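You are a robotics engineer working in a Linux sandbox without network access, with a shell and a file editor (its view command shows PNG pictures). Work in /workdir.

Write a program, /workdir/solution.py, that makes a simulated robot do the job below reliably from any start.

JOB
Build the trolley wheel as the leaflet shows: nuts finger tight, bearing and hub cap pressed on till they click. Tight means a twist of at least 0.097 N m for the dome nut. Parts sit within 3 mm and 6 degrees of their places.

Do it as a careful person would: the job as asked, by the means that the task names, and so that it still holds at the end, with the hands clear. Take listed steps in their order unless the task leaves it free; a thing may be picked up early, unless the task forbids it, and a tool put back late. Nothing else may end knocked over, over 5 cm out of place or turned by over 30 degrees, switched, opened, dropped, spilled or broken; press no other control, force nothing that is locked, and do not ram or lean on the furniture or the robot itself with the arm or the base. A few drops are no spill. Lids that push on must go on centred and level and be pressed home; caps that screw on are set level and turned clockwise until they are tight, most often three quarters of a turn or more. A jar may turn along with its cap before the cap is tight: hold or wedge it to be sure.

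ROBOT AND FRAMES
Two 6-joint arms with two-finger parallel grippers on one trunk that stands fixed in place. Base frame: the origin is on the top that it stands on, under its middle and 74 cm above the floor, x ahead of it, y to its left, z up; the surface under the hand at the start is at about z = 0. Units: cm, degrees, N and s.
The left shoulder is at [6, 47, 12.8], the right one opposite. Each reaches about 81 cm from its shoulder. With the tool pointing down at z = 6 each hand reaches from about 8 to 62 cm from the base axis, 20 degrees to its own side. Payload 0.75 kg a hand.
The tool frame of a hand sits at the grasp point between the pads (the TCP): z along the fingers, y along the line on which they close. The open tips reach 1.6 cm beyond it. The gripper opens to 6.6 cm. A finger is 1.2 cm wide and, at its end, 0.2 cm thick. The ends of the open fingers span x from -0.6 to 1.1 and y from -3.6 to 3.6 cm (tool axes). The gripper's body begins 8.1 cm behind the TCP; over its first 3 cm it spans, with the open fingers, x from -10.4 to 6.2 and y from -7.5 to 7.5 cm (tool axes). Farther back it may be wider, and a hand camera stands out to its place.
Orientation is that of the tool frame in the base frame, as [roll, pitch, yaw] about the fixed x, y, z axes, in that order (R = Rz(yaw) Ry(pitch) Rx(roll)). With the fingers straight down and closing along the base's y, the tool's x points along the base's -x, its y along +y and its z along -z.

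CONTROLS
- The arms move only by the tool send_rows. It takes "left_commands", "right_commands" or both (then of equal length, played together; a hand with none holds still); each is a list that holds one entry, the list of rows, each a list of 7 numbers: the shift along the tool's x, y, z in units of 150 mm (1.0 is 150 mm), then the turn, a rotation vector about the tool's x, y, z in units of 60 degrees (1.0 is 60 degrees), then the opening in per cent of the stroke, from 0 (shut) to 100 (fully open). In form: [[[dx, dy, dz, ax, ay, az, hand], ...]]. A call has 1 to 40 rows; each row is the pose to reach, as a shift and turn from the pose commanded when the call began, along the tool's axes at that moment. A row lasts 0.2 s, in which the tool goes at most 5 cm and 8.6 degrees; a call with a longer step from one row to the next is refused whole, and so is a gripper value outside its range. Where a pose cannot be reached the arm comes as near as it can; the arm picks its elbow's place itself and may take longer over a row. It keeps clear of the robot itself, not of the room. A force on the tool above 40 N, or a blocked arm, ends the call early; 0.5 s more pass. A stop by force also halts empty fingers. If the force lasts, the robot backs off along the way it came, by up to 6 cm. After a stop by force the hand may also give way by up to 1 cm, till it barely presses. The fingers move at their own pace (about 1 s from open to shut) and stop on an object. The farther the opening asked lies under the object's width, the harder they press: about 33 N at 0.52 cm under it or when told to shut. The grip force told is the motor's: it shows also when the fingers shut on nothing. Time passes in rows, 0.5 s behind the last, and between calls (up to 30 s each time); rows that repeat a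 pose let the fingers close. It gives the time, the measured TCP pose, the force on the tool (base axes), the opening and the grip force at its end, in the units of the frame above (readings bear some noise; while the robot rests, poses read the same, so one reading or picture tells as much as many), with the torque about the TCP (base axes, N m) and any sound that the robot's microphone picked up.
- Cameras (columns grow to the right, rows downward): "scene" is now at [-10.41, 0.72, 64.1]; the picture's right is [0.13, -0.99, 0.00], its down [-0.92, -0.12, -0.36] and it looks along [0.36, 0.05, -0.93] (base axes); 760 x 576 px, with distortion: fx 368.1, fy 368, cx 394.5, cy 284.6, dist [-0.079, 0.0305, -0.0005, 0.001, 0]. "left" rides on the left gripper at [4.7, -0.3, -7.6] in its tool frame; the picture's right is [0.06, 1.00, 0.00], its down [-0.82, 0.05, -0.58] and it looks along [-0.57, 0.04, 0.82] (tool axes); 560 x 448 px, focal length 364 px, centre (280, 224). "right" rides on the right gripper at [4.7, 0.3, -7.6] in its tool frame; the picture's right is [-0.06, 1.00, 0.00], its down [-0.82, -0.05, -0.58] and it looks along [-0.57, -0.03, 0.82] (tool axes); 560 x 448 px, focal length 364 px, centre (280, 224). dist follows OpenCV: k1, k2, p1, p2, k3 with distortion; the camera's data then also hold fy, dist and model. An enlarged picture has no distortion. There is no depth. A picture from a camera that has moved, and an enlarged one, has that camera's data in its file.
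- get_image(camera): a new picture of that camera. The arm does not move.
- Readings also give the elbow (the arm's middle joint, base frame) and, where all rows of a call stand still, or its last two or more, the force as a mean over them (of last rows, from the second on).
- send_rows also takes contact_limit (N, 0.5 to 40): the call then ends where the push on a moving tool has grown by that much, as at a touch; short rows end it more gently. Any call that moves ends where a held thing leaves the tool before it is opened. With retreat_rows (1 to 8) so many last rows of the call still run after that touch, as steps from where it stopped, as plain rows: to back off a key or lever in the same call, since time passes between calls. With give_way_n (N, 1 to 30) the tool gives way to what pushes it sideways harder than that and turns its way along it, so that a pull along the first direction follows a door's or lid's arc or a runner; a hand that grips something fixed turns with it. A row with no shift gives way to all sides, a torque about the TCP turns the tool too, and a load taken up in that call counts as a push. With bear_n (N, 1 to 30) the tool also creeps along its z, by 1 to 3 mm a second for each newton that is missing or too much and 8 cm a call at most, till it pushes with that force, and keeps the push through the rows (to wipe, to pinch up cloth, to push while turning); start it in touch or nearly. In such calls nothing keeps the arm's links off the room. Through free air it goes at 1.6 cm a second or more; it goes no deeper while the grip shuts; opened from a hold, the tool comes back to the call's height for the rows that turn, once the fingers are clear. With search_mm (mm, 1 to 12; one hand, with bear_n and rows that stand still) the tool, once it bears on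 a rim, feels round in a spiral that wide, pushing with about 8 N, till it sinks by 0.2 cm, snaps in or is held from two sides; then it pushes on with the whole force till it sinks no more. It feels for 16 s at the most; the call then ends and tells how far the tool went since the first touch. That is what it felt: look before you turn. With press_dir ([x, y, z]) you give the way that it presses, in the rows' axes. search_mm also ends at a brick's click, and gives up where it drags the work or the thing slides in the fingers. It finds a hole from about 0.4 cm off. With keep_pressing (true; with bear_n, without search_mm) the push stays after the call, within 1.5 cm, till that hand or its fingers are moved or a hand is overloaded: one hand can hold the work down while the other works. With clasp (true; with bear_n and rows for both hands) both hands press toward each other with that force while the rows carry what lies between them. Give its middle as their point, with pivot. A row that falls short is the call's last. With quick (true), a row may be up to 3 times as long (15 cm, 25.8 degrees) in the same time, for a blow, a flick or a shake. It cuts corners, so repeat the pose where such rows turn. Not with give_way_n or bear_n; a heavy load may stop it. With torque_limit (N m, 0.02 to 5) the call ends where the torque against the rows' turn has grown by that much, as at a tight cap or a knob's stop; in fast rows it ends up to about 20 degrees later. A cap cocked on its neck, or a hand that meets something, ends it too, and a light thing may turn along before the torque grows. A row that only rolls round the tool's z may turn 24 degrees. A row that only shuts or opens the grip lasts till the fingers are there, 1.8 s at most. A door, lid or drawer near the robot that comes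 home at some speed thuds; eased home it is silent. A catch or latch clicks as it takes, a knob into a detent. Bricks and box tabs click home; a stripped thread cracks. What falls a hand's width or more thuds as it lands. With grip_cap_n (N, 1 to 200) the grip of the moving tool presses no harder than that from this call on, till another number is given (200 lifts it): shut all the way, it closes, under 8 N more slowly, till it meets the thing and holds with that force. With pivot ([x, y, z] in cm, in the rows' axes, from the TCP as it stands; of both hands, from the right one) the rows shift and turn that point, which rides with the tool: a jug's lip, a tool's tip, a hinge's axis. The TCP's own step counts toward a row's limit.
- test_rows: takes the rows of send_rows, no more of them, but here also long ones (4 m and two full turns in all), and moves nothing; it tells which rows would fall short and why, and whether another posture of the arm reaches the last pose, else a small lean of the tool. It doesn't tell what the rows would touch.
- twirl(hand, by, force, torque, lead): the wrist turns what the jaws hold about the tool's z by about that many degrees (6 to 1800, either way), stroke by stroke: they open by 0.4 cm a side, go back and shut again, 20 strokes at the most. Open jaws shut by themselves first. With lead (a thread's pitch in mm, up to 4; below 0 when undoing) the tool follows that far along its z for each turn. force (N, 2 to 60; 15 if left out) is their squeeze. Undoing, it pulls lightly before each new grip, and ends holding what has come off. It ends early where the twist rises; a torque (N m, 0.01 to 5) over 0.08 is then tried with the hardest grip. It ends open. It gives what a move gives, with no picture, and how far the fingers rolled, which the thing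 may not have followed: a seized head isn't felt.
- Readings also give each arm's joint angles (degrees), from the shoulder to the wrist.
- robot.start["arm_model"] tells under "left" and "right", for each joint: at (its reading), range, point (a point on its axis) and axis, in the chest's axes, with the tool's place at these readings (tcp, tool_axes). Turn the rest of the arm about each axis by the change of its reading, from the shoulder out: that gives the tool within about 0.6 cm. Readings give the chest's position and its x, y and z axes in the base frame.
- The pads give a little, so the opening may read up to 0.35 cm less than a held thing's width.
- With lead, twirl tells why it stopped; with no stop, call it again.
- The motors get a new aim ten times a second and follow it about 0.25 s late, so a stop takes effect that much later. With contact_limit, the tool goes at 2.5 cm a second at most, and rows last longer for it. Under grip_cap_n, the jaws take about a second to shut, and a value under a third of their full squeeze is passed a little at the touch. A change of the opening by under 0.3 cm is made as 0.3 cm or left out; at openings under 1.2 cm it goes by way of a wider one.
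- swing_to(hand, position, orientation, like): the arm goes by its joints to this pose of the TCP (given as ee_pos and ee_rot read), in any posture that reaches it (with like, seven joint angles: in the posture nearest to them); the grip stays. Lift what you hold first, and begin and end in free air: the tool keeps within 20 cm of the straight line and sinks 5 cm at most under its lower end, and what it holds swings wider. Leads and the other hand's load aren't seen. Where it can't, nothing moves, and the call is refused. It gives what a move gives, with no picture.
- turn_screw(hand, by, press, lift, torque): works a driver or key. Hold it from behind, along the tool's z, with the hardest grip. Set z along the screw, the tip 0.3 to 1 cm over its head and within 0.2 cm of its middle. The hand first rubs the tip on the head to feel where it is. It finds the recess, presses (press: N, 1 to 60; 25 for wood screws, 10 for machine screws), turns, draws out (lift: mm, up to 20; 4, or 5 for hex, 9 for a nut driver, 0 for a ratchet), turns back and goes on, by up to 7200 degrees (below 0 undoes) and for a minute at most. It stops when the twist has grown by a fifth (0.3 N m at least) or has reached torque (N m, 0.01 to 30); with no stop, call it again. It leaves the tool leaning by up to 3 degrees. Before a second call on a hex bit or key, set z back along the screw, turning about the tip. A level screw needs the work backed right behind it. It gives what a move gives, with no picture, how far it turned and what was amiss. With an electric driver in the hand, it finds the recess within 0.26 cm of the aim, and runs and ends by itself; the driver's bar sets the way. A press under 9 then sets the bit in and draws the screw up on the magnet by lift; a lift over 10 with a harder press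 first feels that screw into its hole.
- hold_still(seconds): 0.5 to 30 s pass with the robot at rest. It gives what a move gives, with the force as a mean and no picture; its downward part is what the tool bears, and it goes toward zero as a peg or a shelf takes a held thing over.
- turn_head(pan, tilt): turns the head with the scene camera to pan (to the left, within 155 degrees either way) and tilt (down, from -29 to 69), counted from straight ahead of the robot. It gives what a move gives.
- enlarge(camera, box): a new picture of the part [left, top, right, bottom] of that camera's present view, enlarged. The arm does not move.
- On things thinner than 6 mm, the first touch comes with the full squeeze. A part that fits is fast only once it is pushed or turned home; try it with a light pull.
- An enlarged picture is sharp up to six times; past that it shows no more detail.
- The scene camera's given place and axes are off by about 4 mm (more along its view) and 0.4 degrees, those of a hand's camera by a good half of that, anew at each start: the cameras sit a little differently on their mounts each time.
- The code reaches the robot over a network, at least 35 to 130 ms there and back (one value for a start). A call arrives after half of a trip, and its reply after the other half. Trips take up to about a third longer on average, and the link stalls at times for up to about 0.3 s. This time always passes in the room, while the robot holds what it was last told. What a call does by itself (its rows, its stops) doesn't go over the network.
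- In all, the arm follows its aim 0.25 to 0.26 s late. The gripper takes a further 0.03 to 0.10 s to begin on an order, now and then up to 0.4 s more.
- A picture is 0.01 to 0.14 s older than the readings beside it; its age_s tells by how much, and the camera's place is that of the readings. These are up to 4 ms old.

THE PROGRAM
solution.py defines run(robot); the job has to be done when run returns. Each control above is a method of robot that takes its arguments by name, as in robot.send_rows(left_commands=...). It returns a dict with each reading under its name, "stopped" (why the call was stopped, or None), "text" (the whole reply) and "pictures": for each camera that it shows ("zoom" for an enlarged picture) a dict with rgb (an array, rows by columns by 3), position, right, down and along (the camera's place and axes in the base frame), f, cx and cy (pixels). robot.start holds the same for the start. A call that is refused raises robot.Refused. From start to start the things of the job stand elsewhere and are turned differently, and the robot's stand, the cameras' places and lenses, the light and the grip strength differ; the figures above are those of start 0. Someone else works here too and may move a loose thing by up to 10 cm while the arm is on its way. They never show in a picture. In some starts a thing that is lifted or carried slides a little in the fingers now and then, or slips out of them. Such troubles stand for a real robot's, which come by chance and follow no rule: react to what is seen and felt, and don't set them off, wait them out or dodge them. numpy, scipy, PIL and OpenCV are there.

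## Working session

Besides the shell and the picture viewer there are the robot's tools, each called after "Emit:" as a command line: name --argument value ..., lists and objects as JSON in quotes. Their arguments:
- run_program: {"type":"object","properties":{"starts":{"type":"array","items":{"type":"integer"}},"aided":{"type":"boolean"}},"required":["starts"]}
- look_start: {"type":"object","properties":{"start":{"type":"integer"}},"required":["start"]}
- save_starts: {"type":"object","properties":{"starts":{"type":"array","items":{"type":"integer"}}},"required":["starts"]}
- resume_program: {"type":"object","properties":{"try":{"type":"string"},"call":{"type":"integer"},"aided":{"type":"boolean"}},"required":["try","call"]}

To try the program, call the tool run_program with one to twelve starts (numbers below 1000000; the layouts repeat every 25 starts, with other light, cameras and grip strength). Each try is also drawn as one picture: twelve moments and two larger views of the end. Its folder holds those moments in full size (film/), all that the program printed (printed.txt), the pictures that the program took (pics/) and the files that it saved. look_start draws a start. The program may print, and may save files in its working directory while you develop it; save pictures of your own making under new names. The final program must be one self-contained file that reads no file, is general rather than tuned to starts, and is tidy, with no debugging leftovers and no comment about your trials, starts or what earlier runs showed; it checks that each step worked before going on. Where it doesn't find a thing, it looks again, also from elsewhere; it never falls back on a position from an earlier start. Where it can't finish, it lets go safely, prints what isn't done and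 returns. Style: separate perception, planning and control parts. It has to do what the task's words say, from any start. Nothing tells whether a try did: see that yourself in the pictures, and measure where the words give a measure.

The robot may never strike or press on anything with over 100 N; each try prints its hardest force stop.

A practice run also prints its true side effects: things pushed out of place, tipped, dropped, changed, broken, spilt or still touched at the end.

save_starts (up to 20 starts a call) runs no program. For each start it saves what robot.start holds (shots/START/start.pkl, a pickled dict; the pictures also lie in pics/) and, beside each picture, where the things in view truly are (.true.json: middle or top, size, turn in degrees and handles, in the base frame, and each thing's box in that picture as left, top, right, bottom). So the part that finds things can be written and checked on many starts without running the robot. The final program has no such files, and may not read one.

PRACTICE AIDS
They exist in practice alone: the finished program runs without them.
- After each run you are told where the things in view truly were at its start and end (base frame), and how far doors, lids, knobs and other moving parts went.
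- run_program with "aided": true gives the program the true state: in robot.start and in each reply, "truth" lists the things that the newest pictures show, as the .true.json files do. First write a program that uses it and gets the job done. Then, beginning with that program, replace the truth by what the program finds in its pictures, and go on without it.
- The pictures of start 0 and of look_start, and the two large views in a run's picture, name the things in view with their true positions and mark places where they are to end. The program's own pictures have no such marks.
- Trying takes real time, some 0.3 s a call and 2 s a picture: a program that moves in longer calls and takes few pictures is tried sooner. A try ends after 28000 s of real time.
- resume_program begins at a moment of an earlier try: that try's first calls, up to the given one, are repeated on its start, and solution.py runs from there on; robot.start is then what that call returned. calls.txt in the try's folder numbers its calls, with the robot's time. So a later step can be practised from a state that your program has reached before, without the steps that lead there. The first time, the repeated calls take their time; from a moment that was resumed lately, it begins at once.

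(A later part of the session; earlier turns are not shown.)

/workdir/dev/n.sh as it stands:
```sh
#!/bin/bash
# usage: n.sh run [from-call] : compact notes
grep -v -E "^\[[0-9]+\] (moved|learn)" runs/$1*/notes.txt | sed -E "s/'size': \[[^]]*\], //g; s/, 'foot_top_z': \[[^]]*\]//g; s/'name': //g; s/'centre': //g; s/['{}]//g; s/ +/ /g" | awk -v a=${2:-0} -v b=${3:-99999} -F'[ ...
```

Emit:
run_program --starts '[75,76,77,78,79,80,81,82,83,84,85,86]' --aided true

```text
start 75: the program ran to its end; ended at 473 s after 324 calls; force stops 0; side effects: none; picture: runs/030_start75/film.png
truly, at the start (base frame, cm): studded rim half middle [14.0, -4.4, 3.0], turned -72.0 degrees; trolley tyre middle [15.8, 26.0, 2.5], turned -75.0 degrees; outer rim half middle [26.3, -23.2, 2.0], turned -21.0 degrees; spacer tube middle [20.7, -36.3, 3.4], turned -108.0 degrees; dome nut middle [5.2, -18.9, 0.9], turned -51.0 degrees; dome nut middle [3.8, -15.4, 0.9], turned -106.0 degrees; dome nut middle [3.8, -25.2, 0.9], turned -83.0 degrees; dome nut middle [12.8, -28.2, 0.9], turned -91.0 degrees; wheel bearing middle [9.8, -22.6, 0.4], turned -104.0 degrees; hub cap middle [9.8, -33.7, 0.7], turned -110.0 degrees; peg block middle [20.7, -36.3, 1.2], turned -108.0 degrees
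truly, at the end (base frame, cm): studded rim half middle [15.9, -6.7, 3.0], turned -71.0 degrees; trolley tyre middle [16.0, -6.7, 2.6], turned -51.0 degrees; outer rim half middle [16.0, -6.8, 4.6], turned 19.0 degrees; spacer tube middle [20.7, -36.3, 3.4], turned -108.0 degrees; dome nut middle [5.2, -18.9, 0.9], turned -51.0 degrees; dome nut middle [3.8, -15.4, 0.9], turned -106.0 degrees; dome nut middle [3.8, -25.2, 0.9], turned -83.0 degrees; dome nut middle [12.8, -28.2, 0.9], turned -91.0 degrees; wheel bearing middle [16.0, -6.8, 6.2], turned -152.0 degrees; hub cap middle [9.8, -33.7, 0.7], turned -110.0 degrees; peg block middle [20.7, -36.3, 1.2], turned -108.0 degrees; leaflet middle [49.1, 4.0, 13.3], turned -79.0 degrees

start 76: the program ran to its end; ended at 506 s after 355 calls; force stops 0; side effects: none; picture: runs/030_start76/film.png
truly, at the start (base frame, cm): studded rim half middle [14.8, 3.1, 3.0], turned 141.0 degrees; trolley tyre middle [8.6, -23.6, 2.5], turned 92.0 degrees; outer rim half middle [3.9, 21.3, 2.0], turned 127.0 degrees; spacer tube middle [17.8, 37.0, 3.4], turned 102.0 degrees; dome nut middle [27.5, 14.3, 0.9], turned 126.0 degrees; dome nut middle [24.8, 20.5, 0.9], turned 67.0 degrees; dome nut middle [20.8, 24.5, 0.9], turned 123.0 degrees; dome nut middle [31.7, 24.9, 0.9], turned 113.0 degrees; wheel bearing middle [16.9, 14.7, 0.4], turned 89.0 degrees; hub cap middle [23.9, 29.2, 0.7], turned 86.0 degrees; peg block middle [17.8, 37.0, 1.2], turned 102.0 degrees
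truly, at the end (base frame, cm): studded rim half middle [16.8, 3.2, 3.0], turned 137.0 degrees; trolley tyre middle [16.8, 3.2, 2.6], turned 117.0 degrees; outer rim half middle [16.7, 3.2, 4.6], turned 137.0 degrees; spacer tube middle [17.8, 37.0, 3.4], turned 102.0 degrees; dome nut middle [24.8, 20.5, 0.9], turned 67.0 degrees; dome nut middle [20.8, 24.5, 0.9], turned 123.0 degrees; dome nut middle [31.7, 24.9, 0.9], turned 113.0 degrees; wheel bearing middle [16.7, 3.2, 6.2], turned 75.0 degrees; hub cap middle [23.9, 29.2, 0.7], turned 86.0 degrees; peg block middle [17.8, 37.0, 1.2], turned 102.0 degrees; leaflet middle [-21.1, -8.7, 13.3], turned 95.0 degrees

start 77: the program ran to its end; ended at 481 s after 339 calls; force stops 0; side effects: none; picture: runs/030_start77/film.png
truly, at the start (base frame, cm): studded rim half middle [19.0, -0.1, 3.0], turned -24.0 degrees; trolley tyre middle [22.9, 27.3, 2.5], turned -119.0 degrees; outer rim half middle [25.8, -22.7, 2.0], turned -44.0 degrees; spacer tube middle [34.9, -36.5, 3.4], turned -58.0 degrees; dome nut middle [6.6, -20.7, 0.9], turned -61.0 degrees; dome nut middle [0.1, -19.3, 0.9], turned -58.0 degrees; dome nut middle [7.4, -15.0, 0.9], turned -110.0 degrees; dome nut middle [2.5, -32.2, 0.9], turned -90.0 degrees; wheel bearing middle [2.4, -9.7, 0.4], turned -87.0 degrees; hub cap middle [13.1, -28.6, 0.7], turned -87.0 degrees; peg block middle [34.9, -36.5, 1.2], turned -58.0 degrees
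truly, at the end (base frame, cm): studded rim half middle [19.1, 0.0, 3.0], turned -25.0 degrees; trolley tyre middle [19.1, 0.0, 2.6], turned 179.0 degrees; outer rim half middle [19.1, 0.0, 4.6], turned -25.0 degrees; spacer tube middle [34.9, -36.5, 3.4], turned -58.0 degrees; dome nut middle [6.6, -20.7, 0.9], turned -61.0 degrees; dome nut middle [0.1, -19.3, 0.9], turned -58.0 degrees; dome nut middle [7.4, -15.0, 0.9], turned -110.0 degrees; dome nut middle [2.5, -32.2, 0.9], turned -90.0 degrees; wheel bearing middle [19.1, 0.0, 6.2], turned 117.0 degrees; hub cap middle [13.1, -28.6, 0.7], turned -87.0 degrees; leaflet middle [51.9, 7.3, 13.3], turned -87.0 degrees; peg block middle [34.9, -36.5, 1.2], turned -58.0 degrees

start 78: the program ran to its end; ended at 518 s after 365 calls; force stops 7, the hardest at 58 N; side effects: none; picture: runs/030_start78/film.png
truly, at the start (base frame, cm): studded rim half middle [22.0, -2.0, 3.0], turned -26.0 degrees; trolley tyre middle [23.3, 24.4, 2.5], turned -89.0 degrees; outer rim half middle [24.9, -20.1, 2.0], turned -52.0 degrees; spacer tube middle [26.5, -37.5, 3.4], turned -84.0 degrees; dome nut middle [4.2, -8.8, 0.9], turned -51.0 degrees; dome nut middle [5.3, -16.0, 0.9], turned -96.0 degrees; dome nut middle [7.1, -25.9, 0.9], turned -90.0 degrees; dome nut middle [11.8, -35.3, 0.9], turned -53.0 degrees; wheel bearing middle [9.4, -8.7, 0.4], turned -58.0 degrees; hub cap middle [12.8, -26.5, 0.7], turned -106.0 degrees; peg block middle [26.5, -37.5, 1.2], turned -84.0 degrees; leaflet middle [49.7, 10.4, 13.3], turned -97.0 degrees
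truly, at the end (base frame, cm): studded rim half middle [22.0, -2.2, 3.0], turned -25.0 degrees; trolley tyre middle [22.0, -2.2, 2.6], turned -146.0 degrees; outer rim half middle [22.1, -2.2, 4.6], turned -25.0 degrees; spacer tube middle [26.5, -37.5, 3.4], turned -84.0 degrees; dome nut middle [4.2, -8.8, 0.9], turned -51.0 degrees; dome nut middle [5.3, -16.0, 0.9], turned -96.0 degrees; dome nut middle [7.1, -25.9, 0.9], turned -90.0 degrees; dome nut middle [11.8, -35.3, 0.9], turned -53.0 degrees; wheel bearing middle [10.2, -9.0, 0.4], turned -59.0 degrees; hub cap middle [12.8, -26.5, 0.7], turned -106.0 degrees; peg block middle [26.5, -37.5, 1.2], turned -84.0 degrees; leaflet middle [49.7, 10.4, 13.3], turned -97.0 degrees
the fingers missed the bearing

start 79: the program ran to its end; ended at 491 s after 333 calls; force stops 0; side effects: none; picture: runs/030_start79/film.png
truly, at the start (base frame, cm): studded rim half middle [18.1, 5.9, 3.0], turned 162.0 degrees; trolley tyre middle [21.6, -22.6, 2.5], turned 126.0 degrees; outer rim half middle [7.2, 25.2, 2.0], turned 169.0 degrees; spacer tube middle [19.7, 42.3, 3.4], turned 109.0 degrees; dome nut middle [34.2, 18.9, 0.9], turned 113.0 degrees; dome nut middle [28.6, 30.8, 0.9], turned 91.0 degrees; dome nut middle [30.2, 19.1, 0.9], turned 103.0 degrees; dome nut middle [34.7, 25.4, 0.9], turned 109.0 degrees; wheel bearing middle [17.5, 27.1, 0.4], turned 81.0 degrees; hub cap middle [29.3, 36.5, 0.7], turned 95.0 degrees; peg block middle [19.7, 42.3, 1.2], turned 109.0 degrees
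truly, at the end (base frame, cm): studded rim half middle [17.2, 7.1, 3.0], turned 159.0 degrees; trolley tyre middle [17.2, 7.1, 2.6], turned 107.0 degrees; outer rim half middle [17.1, 7.2, 4.6], turned 159.0 degrees; spacer tube middle [19.7, 42.3, 3.4], turned 109.0 degrees; dome nut middle [28.6, 30.8, 0.9], turned 91.0 degrees; dome nut middle [34.7, 25.4, 0.9], turned 109.0 degrees; wheel bearing middle [17.1, 7.2, 6.2], turned 85.0 degrees; hub cap middle [29.3, 36.5, 0.7], turned 95.0 degrees; peg block middle [19.7, 42.3, 1.2], turned 109.0 degrees; leaflet middle [-18.1, 4.7, 13.3], turned 88.0 degrees

start 80: the program ran to its end; ended at 491 s after 343 calls; force stops 0; side effects: none; picture: runs/030_start80/film.png
truly, at the start (base frame, cm): studded rim half middle [13.8, -10.4, 3.0], turned -37.0 degrees; trolley tyre middle [22.4, 18.7, 2.5], turned -68.0 degrees; outer rim half middle [25.3, -32.4, 2.0], turned -64.0 degrees; spacer tube middle [28.2, -45.2, 3.4], turned -105.0 degrees; dome nut middle [1.8, -14.5, 0.9], turned -84.0 degrees; dome nut middle [12.1, -31.4, 0.9], turned -108.0 degrees; dome nut middle [9.1, -22.7, 0.9], turned -100.0 degrees; dome nut middle [8.2, -28.1, 0.9], turned -74.0 degrees; wheel bearing middle [13.2, -26.5, 0.4], turned -108.0 degrees; hub cap middle [2.3, -25.6, 0.7], turned -96.0 degrees; peg block middle [28.2, -45.2, 1.2], turned -105.0 degrees; leaflet middle [50.5, -12.4, 13.3], turned -86.0 degrees
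truly, at the end (base frame, cm): studded rim half middle [13.4, -11.8, 3.0], turned -39.0 degrees; trolley tyre middle [13.4, -11.8, 2.6], turned -18.0 degrees; outer rim half middle [13.4, -11.8, 4.6], turned -39.0 degrees; dome nut middle [1.8, -14.5, 0.9], turned -84.0 degrees; dome nut middle [12.1, -31.4, 0.9], turned -108.0 degrees; dome nut middle [9.1, -22.7, 0.9], turned -100.0 degrees; dome nut middle [8.2, -28.1, 0.9], turned -74.0 degrees; wheel bearing middle [13.4, -11.8, 6.2], turned -34.0 degrees; hub cap middle [2.3, -25.6, 0.7], turned -96.0 degrees; peg block middle [28.2, -45.2, 1.2], turned -105.0 degrees; leaflet middle [50.5, -12.4, 13.3], turned -86.0 degrees

start 81: the program ran to its end; ended at 797 s after 554 calls; force stops 0; side effects: none; picture: runs/030_start81/film.png
truly, at the start (base frame, cm): studded rim half middle [14.9, 1.1, 3.0], turned -30.0 degrees; trolley tyre middle [12.1, 26.6, 2.5], turned -112.0 degrees; outer rim half middle [22.8, -22.8, 2.0], turned -70.0 degrees; spacer tube middle [29.7, -35.7, 3.4], turned -68.0 degrees; dome nut middle [2.2, -11.9, 0.9], turned -110.0 degrees; dome nut middle [-0.2, -8.6, 0.9], turned -106.0 degrees; dome nut middle [1.8, -20.5, 0.9], turned -69.0 degrees; dome nut middle [11.3, -22.1, 0.9], turned -105.0 degrees; wheel bearing middle [10.8, -13.2, 0.4], turned -60.0 degrees; hub cap middle [2.9, -26.1, 0.7], turned -85.0 degrees; peg block middle [29.7, -35.7, 1.2], turned -68.0 degrees; leaflet middle [44.9, 10.9, 13.3], turned -84.0 degrees
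truly, at the end (base frame, cm): studded rim half middle [16.1, 1.3, 3.0], turned -36.0 degrees; trolley tyre middle [16.1, 1.3, 2.6], turned -137.0 degrees; outer rim half middle [16.0, 1.3, 4.6], turned -36.0 degrees; spacer tube middle [29.7, -35.7, 3.4], turned -68.0 degrees; dome nut middle [2.2, -11.9, 0.9], turned -110.0 degrees; dome nut middle [-0.2, -8.6, 0.9], turned -106.0 degrees; dome nut middle [1.8, -20.5, 0.9], turned -69.0 degrees; dome nut middle [11.3, -22.1, 0.9], turned -105.0 degrees; wheel bearing middle [16.0, 1.3, 6.2], turned 58.0 degrees; hub cap middle [2.9, -26.1, 0.7], turned -85.0 degrees; leaflet middle [44.9, 10.9, 13.3], turned -84.0 degrees; peg block middle [29.7, -35.7, 1.2], turned -68.0 degrees

start 82: the program ran to its end; ended at 404 s after 272 calls; force stops 0; side effects: none; picture: runs/030_start82/film.png
truly, at the start (base frame, cm): studded rim half middle [18.9, 0.5, 3.0], turned -46.0 degrees; trolley tyre middle [17.3, 24.8, 2.5], turned -79.0 degrees; outer rim half middle [25.4, -20.1, 2.0], turned -40.0 degrees; spacer tube middle [28.1, -35.0, 3.4], turned -98.0 degrees; dome nut middle [7.5, -22.0, 0.9], turned -66.0 degrees; dome nut middle [10.8, -11.7, 0.9], turned -82.0 degrees; dome nut middle [14.4, -24.3, 0.9], turned -91.0 degrees; dome nut middle [0.0, -23.6, 0.9], turned -66.0 degrees; wheel bearing middle [12.1, -17.1, 0.4], turned -72.0 degrees; hub cap middle [4.6, -28.7, 0.7], turned -104.0 degrees; leaflet middle [43.5, 11.7, 13.3], turned -82.0 degrees; peg block middle [28.1, -35.0, 1.2], turned -98.0 degrees
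truly, at the end (base frame, cm): studded rim half middle [18.9, 0.3, 3.0], turned -46.0 degrees; trolley tyre middle [18.9, 0.3, 2.6], turned -123.0 degrees; outer rim half middle [18.9, 0.2, 4.6], turned -46.0 degrees; spacer tube middle [28.1, -35.0, 3.4], turned -98.0 degrees; dome nut middle [7.5, -22.0, 0.9], turned -66.0 degrees; dome nut middle [10.8, -11.7, 0.9], turned -82.0 degrees; dome nut middle [14.4, -24.3, 0.9], turned -91.0 degrees; dome nut middle [0.0, -23.6, 0.9], turned -66.0 degrees; wheel bearing middle [18.9, 0.2, 6.2], turned -45.0 degrees; hub cap middle [4.6, -28.7, 0.7], turned -104.0 degrees; leaflet middle [43.5, 11.7, 13.3], turned -82.0 degrees; peg block middle [28.1, -35.0, 1.2], turned -98.0 degrees

start 83: the program ran to its end; ended at 629 s after 418 calls; force stops 0; side effects: none; picture: runs/030_start83/film.png
truly, at the start (base frame, cm): studded rim half middle [15.4, -2.2, 3.0], turned -34.0 degrees; trolley tyre middle [19.4, 21.8, 2.5], turned -91.0 degrees; outer rim half middle [23.6, -20.8, 2.0], turned -75.0 degrees; spacer tube middle [20.5, -35.7, 3.4], turned -103.0 degrees; dome nut middle [7.0, -18.8, 0.9], turned -106.0 degrees; dome nut middle [2.1, -13.6, 0.9], turned -115.0 degrees; dome nut middle [11.1, -20.4, 0.9], turned -81.0 degrees; dome nut middle [2.5, -30.6, 0.9], turned -128.0 degrees; wheel bearing middle [0.9, -9.4, 0.4], turned -80.0 degrees; hub cap middle [7.7, -32.4, 0.7], turned -74.0 degrees; peg block middle [20.5, -35.7, 1.2], turned -103.0 degrees; leaflet middle [47.3, -8.1, 13.3], turned -76.0 degrees
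truly, at the end (base frame, cm): studded rim half middle [15.4, -2.7, 3.0], turned -41.0 degrees; trolley tyre middle [15.5, -2.6, 2.6], turned -137.0 degrees; outer rim half middle [15.4, -2.7, 4.6], turned -40.0 degrees; spacer tube middle [20.5, -35.7, 3.4], turned -103.0 degrees; dome nut middle [7.0, -18.8, 0.9], turned -106.0 degrees; dome nut middle [2.1, -13.6, 0.9], turned -115.0 degrees; dome nut middle [11.1, -20.4, 0.9], turned -81.0 degrees; dome nut middle [2.5, -30.6, 0.9], turned -128.0 degrees; wheel bearing middle [15.4, -2.7, 6.2], turned 145.0 degrees; hub cap middle [7.7, -32.4, 0.7], turned -74.0 degrees; leaflet middle [47.3, -8.1, 13.3], turned -76.0 degrees; peg block middle [20.5, -35.7, 1.2], turned -103.0 degrees

start 84: the program ran to its end; ended at 414 s after 292 calls; force stops 0; side effects: none; picture: runs/030_start84/film.png
truly, at the start (base frame, cm): studded rim half middle [18.7, -4.0, 3.0], turned -30.0 degrees; trolley tyre middle [15.0, 26.6, 2.5], turned -64.0 degrees; outer rim half middle [28.3, -22.3, 2.0], turned -32.0 degrees; spacer tube middle [30.5, -34.7, 3.4], turned -90.0 degrees; dome nut middle [9.9, -22.5, 0.9], turned -93.0 degrees; dome nut middle [7.0, -25.7, 0.9], turned -90.0 degrees; dome nut middle [2.2, -26.8, 0.9], turned -70.0 degrees; dome nut middle [3.3, -16.8, 0.9], turned -57.0 degrees; wheel bearing middle [7.9, -15.5, 0.4], turned -75.0 degrees; hub cap middle [12.0, -30.9, 0.7], turned -108.0 degrees; peg block middle [30.5, -34.7, 1.2], turned -90.0 degrees; leaflet middle [47.8, 13.9, 13.3], turned -94.0 degrees
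truly, at the end (base frame, cm): studded rim half middle [18.6, -3.9, 3.0], turned -38.0 degrees; trolley tyre middle [18.5, -3.9, 2.6], turned -97.0 degrees; outer rim half middle [18.6, -3.9, 4.6], turned -38.0 degrees; spacer tube middle [30.5, -34.7, 3.4], turned -90.0 degrees; dome nut middle [9.9, -22.5, 0.9], turned -93.0 degrees; dome nut middle [7.0, -25.7, 0.9], turned -90.0 degrees; dome nut middle [2.2, -26.8, 0.9], turned -70.0 degrees; dome nut middle [3.3, -16.8, 0.9], turned -57.0 degrees; wheel bearing middle [18.6, -3.9, 6.2], turned -67.0 degrees; hub cap middle [12.0, -30.9, 0.7], turned -108.0 degrees; peg block middle [30.5, -34.7, 1.2], turned -90.0 degrees; leaflet middle [47.8, 13.9, 13.3], turned -94.0 degrees

start 85: the program ran to its end; ended at 547 s after 402 calls; force stops 0; side effects: none; picture: runs/030_start85/film.png
truly, at the start (base frame, cm): studded rim half middle [17.5, -3.8, 3.0], turned -35.0 degrees; trolley tyre middle [13.3, 22.3, 2.5], turned -73.0 degrees; outer rim half middle [23.1, -22.6, 2.0], turned -33.0 degrees; spacer tube middle [31.3, -36.8, 3.4], turned -96.0 degrees; dome nut middle [10.8, -18.3, 0.9], turned -106.0 degrees; dome nut middle [0.7, -15.2, 0.9], turned -94.0 degrees; dome nut middle [2.5, -19.2, 0.9], turned -100.0 degrees; dome nut middle [7.4, -25.2, 0.9], turned -106.0 degrees; wheel bearing middle [3.4, -7.3, 0.4], turned -106.0 degrees; hub cap middle [10.8, -32.6, 0.7], turned -84.0 degrees; peg block middle [31.3, -36.8, 1.2], turned -96.0 degrees; leaflet middle [44.6, 10.8, 13.3], turned -72.0 degrees
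truly, at the end (base frame, cm): studded rim half middle [17.4, -3.7, 3.0], turned -36.0 degrees; trolley tyre middle [17.3, -3.7, 2.6], turned -96.0 degrees; outer rim half middle [17.3, -3.7, 4.6], turned -36.0 degrees; spacer tube middle [31.3, -36.8, 3.4], turned -96.0 degrees; dome nut middle [10.8, -18.3, 0.9], turned -106.0 degrees; dome nut middle [0.7, -15.2, 0.9], turned -94.0 degrees; dome nut middle [2.5, -19.2, 0.9], turned -100.0 degrees; dome nut middle [7.4, -25.2, 0.9], turned -106.0 degrees; wheel bearing middle [17.3, -3.7, 6.2], turned -17.0 degrees; hub cap middle [10.8, -32.6, 0.7], turned -84.0 degrees; leaflet middle [44.6, 10.8, 13.3], turned -72.0 degrees; peg block middle [31.3, -36.8, 1.2], turned -96.0 degrees

start 86: the program ran to its end; ended at 446 s after 313 calls; force stops 0; side effects: none; picture: runs/030_start86/film.png
truly, at the start (base frame, cm): studded rim half middle [15.5, 1.5, 3.0], turned 117.0 degrees; trolley tyre middle [5.0, -22.8, 2.5], turned 74.0 degrees; outer rim half middle [5.4, 21.5, 2.0], turned 130.0 degrees; spacer tube middle [-5.0, 34.6, 3.4], turned 89.0 degrees; dome nut middle [23.9, 16.3, 0.9], turned 96.0 degrees; dome nut middle [27.1, 21.1, 0.9], turned 86.0 degrees; dome nut middle [32.4, 26.2, 0.9], turned 85.0 degrees; dome nut middle [28.4, 30.7, 0.9], turned 92.0 degrees; wheel bearing middle [19.0, 18.4, 0.4], turned 81.0 degrees; hub cap middle [20.2, 30.1, 0.7], turned 73.0 degrees
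truly, at the end (base frame, cm): studded rim half middle [16.9, 2.3, 3.0], turned 118.0 degrees; trolley tyre middle [17.0, 2.3, 2.6], turned 72.0 degrees; outer rim half middle [17.0, 2.4, 4.6], turned 118.0 degrees; spacer tube middle [-5.0, 34.6, 3.4], turned 89.0 degrees; dome nut middle [23.9, 16.3, 0.9], turned 96.0 degrees; dome nut middle [27.1, 21.1, 0.9], turned 86.0 degrees; dome nut middle [32.4, 26.2, 0.9], turned 85.0 degrees; dome nut middle [28.4, 30.7, 0.9], turned 92.0 degrees; wheel bearing middle [17.0, 2.4, 6.2], turned -21.0 degrees; hub cap middle [20.2, 30.1, 0.7], turned 73.0 degrees; leaflet middle [-20.7, 1.9, 13.3], turned 89.0 degrees; peg block middle [-5.0, 34.6, 1.2], turned 89.0 degrees
```

```bash
cd /workdir && for d in runs/030_start*; do echo "== $d"; W=400 dev/n.sh $(basename $d) | grep -E "=====|started|sought|taken off|FAILURE|TEXT.*(search|stopped)|height bearing|Trace" | sed -E 's/\(true, array//; s/TEXT send_rows bear_n: 6, search_mm: 3.0//; s/the (left|right) tool went since the first touch//; s/; the commanded pose.*//; s/stopped in row [0-9]* \((left|right) hand\)//; s/( -?0\.(0[0-9])?){3} ?\]/]/' | awk '/started/{if(p)next; } {print}' | cut -c1-135; done 2>&1 | head -230
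```

```text
== runs/030_start75
[164] ===== offset 0.15 0
[188] started [ 0.04 0.04 -0.54] ([0. , 0. , 6.8]), 4)
[190]  [: [-0.09, 0.06, 0.02]]
[190] sought [ 0.01 0.24 -0.64] ([0. , 0. , 6.7]), 2) [16.2, -5.8, 4.6] [15.02 -5.45 -0.03]
[191] ===== offset 0.25 135
[195] FAILURE the bearing has slid in the fingers
[203] ===== cock it
[235] started [ 0.16 0.07 -0.42] ([ 0.1, -0.2, 7. ]), 4)
[236] started [ 0.15 0.07 -0.42] ([ 0.1, -0.2, 7. ]), 4)
[244] height bearing 0.67 91 0.5 0.01 22.51
[254] taken off [0.03 0.05 0.06] 2.48 ([0.1, 0. , 6.6]), 23)
[255] FAILURE the bearing lay cocked on the hub
[294] started [-0.02 -0.06 -0.65] ([ 0.1, -0.1, 6.7]), 0)
[295] started [-0.03 -0.06 -0.65] ([ 0.1, -0.1, 6.7]), 0)
[303] height bearing 0.75 102 0.12 0.02 0.16
[324] height bearing 0.78 106 0.0 0.0 0.17
== runs/030_start76
[138]  [: [-0.12, 0.39, -0.98], : it sank and bears again, or is held from two sides
[169] ===== offset 0.15 225
[191] started [ 0.1 0.08 -0.73] ([0. , 0. , 6.7]), 1)
[193]  [: [0.07, 0.07, 0.03]]
[193] sought [ 0.18 0.07 -0.67] ([0. , 0. , 6.7]), 2) [17.1, 2.6, 4.6] [17.07 2.43 -0.02]
[194] ===== offset 0.25 0
[215] started [ 0.02 -0.11 -0.73] ([-0.1, 0.1, 6.7]), 19)
[217]  [: [0.22, 0.09, 0.02]]
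[217] sought [ 0.24 -0.09 -0.71] ([ 0.1, -0.1, 6.8]), 19) [16.9, 3.1, 4.6] [16.71 2.53 -0.01]
[218] ===== offset 0.1 135
[222] FAILURE the bearing does not show in the fingers
[230] ===== cock it
[261] started [ 0.03 -0.11 -0.39] ([-0.1, -0.3, 7. ]), 0)
[262] started [ 0.03 -0.1 -0.39] ([-0.1, -0.3, 7. ]), 0)
[270] height bearing 0.87 118 0.34 0.02 21.65
[284] taken off [-0.05 -0.01 0.03] 2.47 ([ 0. , -0.1, 6.6]), 22)
[285] FAILURE the bearing lay cocked on the hub
[330] started [-0. 0.03 -0.63] ([0. , 0. , 6.8]), 0)
[331] started [-0. 0.03 -0.63] ([0. , 0. , 6.8]), 0)
[339] height bearing 0.85 115 0.06 0.0 0.31
[355] height bearing 0.84 114 0.0 0.01 0.18
== runs/030_start77
[150] ===== offset 0.15 0
[175] started [-0.03 0.11 -0.61] ([ 0.1, -0.1, 6.8]), 12)
[177]  [: [-0.02, 0.04, 0.03]]
[177] sought [-0.02 0.28 -0.73] ([-0.1, 0.1, 6.6]), 11) [19.1, 0.0, 4.6] [20.29 -0.26 -0.02]
[178] ===== offset 0.25 135
[182] FAILURE the bearing has slid in the fingers
[190] ===== cock it
[218] started [-0.02 -0.03 -0.38] ([ 0. , -0.2, 7. ]), 0)
[219] started [-0.01 -0.01 -0.53] ([ 0. , -0.2, 6.9]), 6)
[227] height bearing 0.68 92 0.46 0.03 22.66
[246] taken off [-0.05 -0.05 0.05] 2.47 ([-0.1, -0.1, 6.7]), 23)
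[247] FAILURE the bearing lay cocked on the hub
[252] TEXT send_rows [: the held thing left the tool
[252] FAILURE the right arm was stopped: : the held thing left the tool
[302] started [ 0.02 -0.03 -0.88] ([-0.1, -0.1, 6.5]), 2)
[303] started [ 0.02 -0.03 -0.88] ([-0.1, -0.1, 6.5]), 2)
[311] height bearing 0.75 102 0.16 0.01 0.22
[339] height bearing 0.77 105 0.0 0.0 0.12
== runs/030_start78
[91] FAILURE the outer half is no longer where it was
[155]  [: [0.02, -0.14, -1.22], : it sank and bears again, or is held from two sides
[189] TEXT send_rows [: the force on the tool passed its limit at 47 N (the readings are from after the stop)
[189] FAILURE the fingers missed the bearing
[196] ===== cock it
[218] TEXT send_rows [: the force on the tool passed its limit at 51 N (the readings are from after the stop)
[218] FAILURE the fingers missed the bearing
[246] TEXT send_rows [: the force on the tool passed its limit at 44 N (the readings are from after the stop)
[246] FAILURE the right arm was stopped: : the force on the tool passed its limit at 44 N (the readings are from after the stop)
[275] TEXT send_rows [: the force on the tool passed its limit at 58 N (the readings are from after the stop)
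[275] FAILURE the fingers missed the bearing
[304] TEXT send_rows [: the force on the tool passed its limit at 42 N (the readings are from after the stop)
[304] FAILURE the right arm was stopped: : the force on the tool passed its limit at 42 N (the readings are from after the stop)
[334] TEXT send_rows [: the force on the tool passed its limit at 54 N (the readings are from after the stop)
[334] FAILURE the fingers missed the bearing
[365] TEXT send_rows [: the force on the tool passed its limit at 48 N (the readings are from after the stop)
[365] FAILURE the fingers missed the bearing
== runs/030_start79
[119]  [: [-0.08, 0.27, -0.98], : it sank and bears again, or is held from two sides
[142] ===== offset 0.15 90
[162] started [-0.08 -0.05 -0.53] ([0. , 0. , 6.8]), 0)
[164]  [: [-0.02, 0.32, 0.03]]
[164] sought [-0.04 0.15 -0.5] ([0.1, 0.1, 6.8]), 5) [18.1, 6.2, 4.6] [18.17 5.67 -0.03]
[165] ===== offset 0.25 225
[186] started [ 0.02 -0.03 -0.39] ([ 0. , -0.1, 7. ]), 3)
[188]  [: [0.07, -0.01, -0.08]]
[188] sought [ 0.12 -0.13 -0.48] ([ 0.2, -0.1, 7. ]), 6) [17.9, 6.7, 4.6] [18.14 6.48 -0.02]
[189] ===== offset 0.1 0
[222] started [ 0.04 -0.07 -0.39] ([-0.1, 0.1, 6.9]), 4)
[224]  [: [-0.14, 0.0, 0.02]]
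[224] sought [ 0. -0.22 -0.35] ([ 0. , -0.4, 7. ]), 6) [17.7, 7.1, 4.6] [17.86 6.43 -0.05]
[225] ===== cock it
[247] started [-0.03 -0.03 -0.37] ([0.1, 0.1, 7. ]), 4)
[248] started [-0.03 -0.02 -0.36] ([0.1, 0.1, 7. ]), 4)
[256] height bearing 0.68 92 0.44 0.01 14.38
[266] taken off [-0.06 0.04 0.06] 2.48 ([-0.1, 0.1, 6.6]), 15)
[267] FAILURE the bearing lay cocked on the hub
[306] started [-0.05 -0.01 -0.56] ([-0.1, 0.1, 6.8]), 0)
[307] started [-0.05 -0.01 -0.56] ([-0.1, 0.1, 6.8]), 0)
[309]  [: [-0.42, 0.08, 0.02]]
[309] sought [-0.4 -0.06 -0.53] ([-0.1, 0.1, 6.8]), 2)
[316] height bearing 0.84 114 0.12 0.02 0.14
[333] height bearing 0.85 115 0.0 0.0 0.13
== runs/030_start80
[141] ===== offset 0.15 225
[159] started [-0.03 -0.11 -0.63] ([0. , 0. , 6.7]), 3)
[161]  [: [-0.08, -0.11, 0.03]]
[161] sought [-0.1 -0.07 -0.6] ([-0.1, -0.1, 6.8]), 5) [13.9, -10.5, 4.6] [ 13.82 -10.13 -0.07]
[162] ===== offset 0.25 0
[183] started [ 0.02 -0. -0.46] ([ 0. , -0.3, 6.9]), 9)
[185]  [: [-0.06, -0.12, 0.01]]
[185] sought [-0.02 0.21 -0.57] ([ 0. , -0.2, 6.8]), 10) [13.7, -11.3, 4.6] [ 13.57 -10.96 -0.1 ]
[186] ===== offset 0.1 135
[190] FAILURE the bearing has slid in the fingers
[198] ===== cock it
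[246] started [ 0.03 0.01 -0.41] ([0.1, 0.1, 7. ]), 2)
[247] started [ 0.03 0.02 -0.41] ([0.1, 0.1, 7. ]), 2)
[255] height bearing 0.91 124 0.32 0.02 19.17
[265] taken off [ 0.01 -0.02 0.05] 2.48 ([-0.1, 0. , 6.6]), 19)
[266] FAILURE the bearing lay cocked on the hub
[310] started [-0.02 0.01 -0.59] ([-0.1, 0. , 6.8]), 0)
[311] started [-0.01 -0. -0.58] ([-0.1, 0. , 6.8]), 0)
[313]  [: [0.18, -0.16, 0.02]]
[313] sought [ 0.19 -0.1 -0.56] ([ 0.1, -0.1, 6.8]), 2)
[320] height bearing 0.82 111 0.14 0.01 0.11
[343] height bearing 0.85 115 0.0 0.0 0.15
== runs/030_start81
[155]  [: [-0.03, -0.1, -1.15], : it sank and bears again, or is held from two sides
[188] ===== offset 0.15 270
[218] started [-0.07 -0.02 -0.62] ([0.1, 0. , 6.7]), 1)
[220]  [: [-0.12, -0.15, 0.04]]
[220] sought [-0.19 -0.15 -0.55] ([-0.1, 0. , 6.8]), 2) [16.4, 1.2, 4.6] [16.93 1.21 -0.02]
[221] ===== offset 0.25 45
[246] started [ 0.14 0.08 -0.53] ([ 0. , -0.1, 6.8]), 7)
[248]  [: [0.04, 0.01, 0.03]]
[248] sought [ 0.17 0.14 -0.55] ([0.1, 0. , 6.8]), 7) [16.3, 1.2, 4.6] [16.86 1.15 -0.02]
[249] ===== offset 0.1 180
[253] FAILURE the bearing has slid in the fingers
[261] ===== cock it
[322] started [ 0.12 -0.01 -0.36] ([0.3, 0.1, 7. ]), 0)
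[323] started [ 0.12 -0.01 -0.37] ([0.3, 0.1, 7. ]), 0)
[331] height bearing 0.79 107 0.38 0.04 22.07
[341] taken off [-0.03 -0.1 0.15] 2.48 ([ 0. , -0.1, 6.6]), 22)
[342] FAILURE the bearing lay cocked on the hub
[393] started [ 0.03 -0.01 -0.53] ([0. , 0. , 6.8]), 1)
[394] started [ 0.03 -0.01 -0.53] ([-0.1, 0. , 6.8]), 1)
[396]  [: [-0.04, -0.03, 0.04]]
[396] sought [ 0.01 0.12 -0.47] ([0. , 0. , 6.9]), 6)
[403] height bearing 0.82 112 0.32 0.01 17.2
[413] taken off [ 0.02 -0.04 0.18] 2.44 ([-0.1, -0.1, 6.7]), 17)
[414] FAILURE the bearing lay cocked on the hub
[453] started [ 0.02 0. -0.54] ([-0.1, 0. , 6.8]), 3)
[454] started [ 0.02 0. -0.55] ([-0.1, 0. , 6.8]), 3)
[456]  [: [-0.03, -0.01, 0.03]]
[456] sought [ 0.03 0.13 -0.51] ([0. , 0. , 6.9]), 9)
[463] height bearing 0.92 125 0.28 0.02 19.15
[477] taken off [ 0.03 -0.04 0.08] 2.5 ([ 0. , -0.1, 6.6]), 19)
[478] FAILURE the bearing lay cocked on the hub
[519] started [ 0.05 -0.02 -0.61] ([ 0. , -0.1, 6.8]), 0)
[520] started [ 0.06 -0.02 -0.61] ([ 0. , -0.1, 6.8]), 0)
[522]  [: [-0.09, -0.03, 0.03]]
[522] sought [-0.04 0.03 -0.55] ([-0.2, 0. , 6.8]), 2)
[529] height bearing 0.81 110 0.12 0.03 0.45
[554] height bearing 0.8 109 0.02 0.01 0.25
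== runs/030_start82
[134] ===== offset 0.15 270
[164] started [-0.15 0.03 -0.62] ([ 0. , -0.1, 6.7]), 2)
[166]  [: [0.01, -0.18, 0.03]]
[166] sought [-0.06 0.01 -0.59] ([ 0. , -0.1, 6.8]), 1) [19.0, 0.5, 4.6] [19.42 0.13 -0.04]
[167] ===== offset 0.25 45
[190] started [ 0.16 0.11 -0.61] ([-0.1, -0.1, 6.8]), 8)
[192]  [: [-0.02, -0.15, 0.04]]
[192] sought [ 0.13 -0.02 -0.56] ([ 0. , -0.2, 6.8]), 8) [18.9, 0.2, 4.6] [19.49 -0.04 -0.05]
[193] ===== offset 0.1 180
[197] FAILURE the bearing has slid in the fingers
[205] ===== cock it
[246] started [-0.15 0.05 -0.58] ([ 0.1, -0.1, 6.8]), 2)
[247] started [-0.15 0.04 -0.58] ([ 0.1, -0.1, 6.8]), 2)
[255] height bearing 0.73 99 0.1 0.02 0.03
[272] height bearing 0.72 98 0.0 0.0 0.19
== runs/030_start83
[159] ===== offset 0.15 90
[197] started [ 0.13 -0.03 -0.67] ([0. , 0. , 6.7]), 1)
[199]  [: [0.03, -0.03, 0.02]]
[199] sought [ 0.19 0.05 -0.65] ([0.1, 0. , 6.7]), 1) [15.0, -2.4, 4.6] [15.17 -2.82 -0.03]
[200] ===== offset 0.25 225
[235] started [ 0.03 0.05 -0.43] ([0.3, 0. , 7. ]), 2)
[237]  [: [0.04, -0.09, -0.24]]
[237] sought [ 0.09 0.08 -0.67] ([ 0. , -0.1, 6.8]), 6) [15.2, -2.3, 4.6] [15.25 -3.01 -0.01]
[238] ===== offset 0.1 0
[271] started [ 0.02 -0.01 -0.6] ([ 0.1, -0.2, 6.9]), 8)
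[273]  [: [0.04, -0.07, 0.02]]
[273] sought [ 0.1 0.14 -0.59] ([ 0.1, -0.3, 6.9]), 8) [15.4, -2.7, 4.6] [15.56 -3.14 -0.04]
[274] ===== cock it
[278] FAILURE the bearing has slid in the fingers
[322] started [ 0.03 0.03 -0.33] ([0. , 0.1, 7. ]), 1)
[323] started [ 0.01 0.03 -0.36] ([0. , 0.1, 7. ]), 1)
[331] height bearing 0.86 117 0.36 0.0 22.3
[345] taken off [ 0.01 -0.04 0.07] 2.48 ([ 0. , -0.1, 6.6]), 22)
[346] FAILURE the bearing lay cocked on the hub
[390] started [ 0.08 -0.03 -0.66] ([ 0. , -0.1, 6.7]), 2)
[391] started [ 0.07 -0.03 -0.67] ([ 0. , -0.1, 6.7]), 2)
[399] height bearing 0.82 111 0.1 0.01 0.24
[418] height bearing 0.82 111 0.0 0.0 0.22
== runs/030_start84
[96] FAILURE the outer half is no longer where it was
[167] ===== offset 0.15 270
[185] started [ 0.03 0.1 -0.49] ([0.1, 0.1, 6.9]), 4)
[187]  [: [-0.09, -0.06, 0.04]]
[187] sought [-0.15 0.05 -0.53] ([-0.1, 0. , 6.9]), 4) [18.8, -3.8, 4.6] [18.71 -4.13 -0.03]
[188] ===== offset 0.25 45
[207] started [ 0.09 0.14 -0.46] ([-0.1, -0.1, 6.9]), 1)
[209]  [: [0.1, -0.02, 0.03]]
[209] sought [ 0.18 0.19 -0.42] ([ 0.1, -0.2, 7. ]), 1) [18.4, -4.2, 4.6] [18.49 -4.5 -0.04]
[210] ===== offset 0.1 180
[239] started [ 0.01 0.02 -0.43] ([0. , 0.1, 6.9]), 1)
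[241]  [: [0.03, 0.21, 0.03]]
[241] sought [ 0.09 0.34 -0.38] ([-0.1, 0.1, 7. ]), 1) [18.5, -3.9, 4.6] [18.43 -4.51 -0.03]
[242] ===== cock it
[264] started [-0.13 -0.05 -0.56] ([ 0. , -0.1, 6.8]), 3)
[265] started [-0.14 -0.03 -0.75] ([0. , 0. , 6.6]), 8)
[273] height bearing 0.76 104 0.12 0.02 0.13
[292] height bearing 0.75 102 0.02 0.01 0.07
== runs/030_start85
[88] FAILURE the outer half is no longer where it was
[170] TEXT send_rows [: the held thing left the tool
[170] FAILURE the right arm was stopped: : the held thing left the tool
[177] ===== cock it
[230] started [ 0. 0.01 -0.4] ([-0.2, 0.1, 7. ]), 177)
[231] started [ 0.01 0. -0.4] ([-0.2, 0.1, 7. ]), 177)
[239] height bearing 0.85 115 0.36 0.01 19.04
```

```bash
cd /workdir && W=200 dev/n.sh 030_start78 172 220; grep -E "^\[(18[0-9])\] moved" runs/030_start78/notes.txt | cut -c1-200;  for s in 78 84 85; do W=200 dev/n.sh 030_start$s 80 100 | grep -B6 -A8 "no longer" | cut -c1-150; done
```

```text
[172] locate bearing 0.86 117 [ 9.07 -8.45 -0.26] 0.0 0.0
[173] chose 0.44 [ 9.27 -8.35 1.93] -39.72 0.0
[175] locate bearing 0.83 113 [ 9.15 -8.64 -0.15] -0.01 0.01
[189] TEXT send_rows [stopped in row 1 (right hand): the force on the tool passed its limit at 47 N (the readings are from after the stop); the commanded pose is now the measured one]
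[189] grabbed bearing [0.2 0. 2.25] 3.56
[189] FAILURE the fingers missed the bearing
[196] ===== cock it
[197] chose 0.0 [ 9.2 -10.12 10.03] 0.41 0.0
[200] fingers right 0.62 [ 0.04 -0.03 0.39 0. 0. -0. ]
[201] locate bearing 0.85 116 [ 9.31 -8.7 -0.2 ] -0.0 0.01
[202] chose 0.39 [ 9.43 -8.49 1.93] -19.85 0.0
[204] locate bearing 0.79 108 [ 9.37 -8.76 -0.08] -0.02 0.01
[218] TEXT send_rows [stopped in row 1 (right hand): the force on the tool passed its limit at 51 N (the readings are from after the stop); the commanded pose is now the measured one]
[218] grabbed bearing [0.22 0. 2.3 ] 3.76
[218] FAILURE the fingers missed the bearing
[180] moved right [ 9.29 -8.43  2.25] [-0.05  0.03  0.32] [-0.23  0.49  0.08 -0.12 -0.83  0.13] [-0.3   1.63  0.2   0.05 -1.85 -0.25]
[181] moved right [ 9.06 -8.72  2.99] [-0.01 -0.09  0.06] [ 0.14 -2.4  -0.32 -0.06 -0.08  0.08] [ 0.33 -0.98 -0.03 -0.09  1.21  0.37]
[182] moved right [ 9.26 -8.39  2.25] [-0.08  0.07  0.32] [-0.3   0.73 -0.09 -0.09 -0.83 -0.11] [-0.41  1.53  0.06  0.08 -1.73 -0.6 ]
[183] moved right [ 9.22 -8.52  2.99] [0.15 0.11 0.06] [ 0.4  -2.4  -0.62 -0.21  0.25  0.24] [ 0.29 -0.96 -0.07 -0.09  1.37  0.13]
[184] moved right [ 9.19 -8.52  2.26] [-0.14 -0.06  0.33] [-0.43  0.93  0.09 -0.2  -1.35  0.04] [-0.25  1.47  0.16 -0.07 -1.29 -0.32]
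[185] moved right [ 9.06 -8.47  3.09] [-0.01  0.16  0.16] [ 0.21 -2.16 -0.26 -0.08  0.55  0.24] [ 0.19 -0.98 -0.03 -0.06  0.93  0.4 ]
[186] moved right [ 9.26 -8.31  2.27] [-0.08  0.15  0.34] [-0.38  1.18 -0.03 -0.02 -1.02 -0.29] [-0.44  1.68  0.06  0.08 -1.11 -0.32]
[187] moved right [ 8.95 -8.68  2.96] [-0.12 -0.05  0.03] [ 0.15 -2.26 -0.45 -0.16  0.15  0.07] [ 0.25 -0.95 -0.04 -0.02  1.56  0.06]
[188] moved right [ 9.16 -8.43  2.25] [-0.18  0.03  0.32] [-0.54  1.4   0.01 -0.22 -1.34 -0.22] [-0.5   1.45  0.12 -0.11 -1.72 -0.38]
[84] chose 0.01 [ 22.65 -22.87 15.86] 0.52 0.0
[86] fingers right 0.45 [ 0.16 0.07 -0.04 0. 0. 0. ]
[87] locate outer half 1.0 304 [ 24.67 -20.13 0.06] 37.2 0.55
[88] chose 0.0 [ 24.84 -19.88 4.52] 0.0 0.0
[90] fingers right 0.48 [ 0.19 0.11 -0.18 0. 0. 0. ]
[91] locate outer half 0.21 53 [ 25.79 -20.15 0.01] 58.33 0.14
[91] FAILURE the outer half is no longer where it was
[98] chose 0.01 [ 23.12 -22.81 15.9 ] 0.51 0.0
[100] fingers right 0.48 [ 0.12 0.04 0.09 -0. 0. 0. ]
[90] seated tyre [[ 0. -0.01 1. ]
 [-0.13 0.33 -0.21]] [([18.6, -3.9, 3.0], 0), ([18.6, -3.8, 2.6], 0), ([28.3, -22.3, 2.0], 0)]
[91] chose 0.01 [ 26.68 -23.65 15.85] 0.5 0.0
[93] locate outer half 1.0 292 [ 28.08 -22.73 0.09] 57.72 0.73
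[94] chose 0.08 [ 28.33 -22.46 4.54] 0.0 0.0
[96] locate outer half 0.26 55 [ 27.14 -23.48 0.1 ] 125.93 1.43
[96] FAILURE the outer half is no longer where it was
[82] seated tyre [[ 0. -0.01 1. ]
 [-0.1 0.16 -0.1 ]] [([17.5, -3.8, 3.0], 0), ([17.4, -3.8, 2.6], 0), ([23.1, -22.6, 2.0], 0)]
[83] chose 0.01 [ 21.63 -24.81 15.85] 0.52 0.0
[85] locate outer half 1.0 303 [ 22.98 -22.3 0.29] 57.79 0.41
[86] chose 0.0 [ 23.2 -22.12 4.63] 0.0 0.0
[88] locate outer half 0.16 42 [ 23.85 -22.16 0.26] 91.99 1.22
[88] FAILURE the outer half is no longer where it was
[95] chose 0.01 [ 21.5 -25.02 16. ] 0.53 0.0
[97] locate outer half 0.27 75 [ 22.94 -25.1 0.23] 56.69 1.73
```

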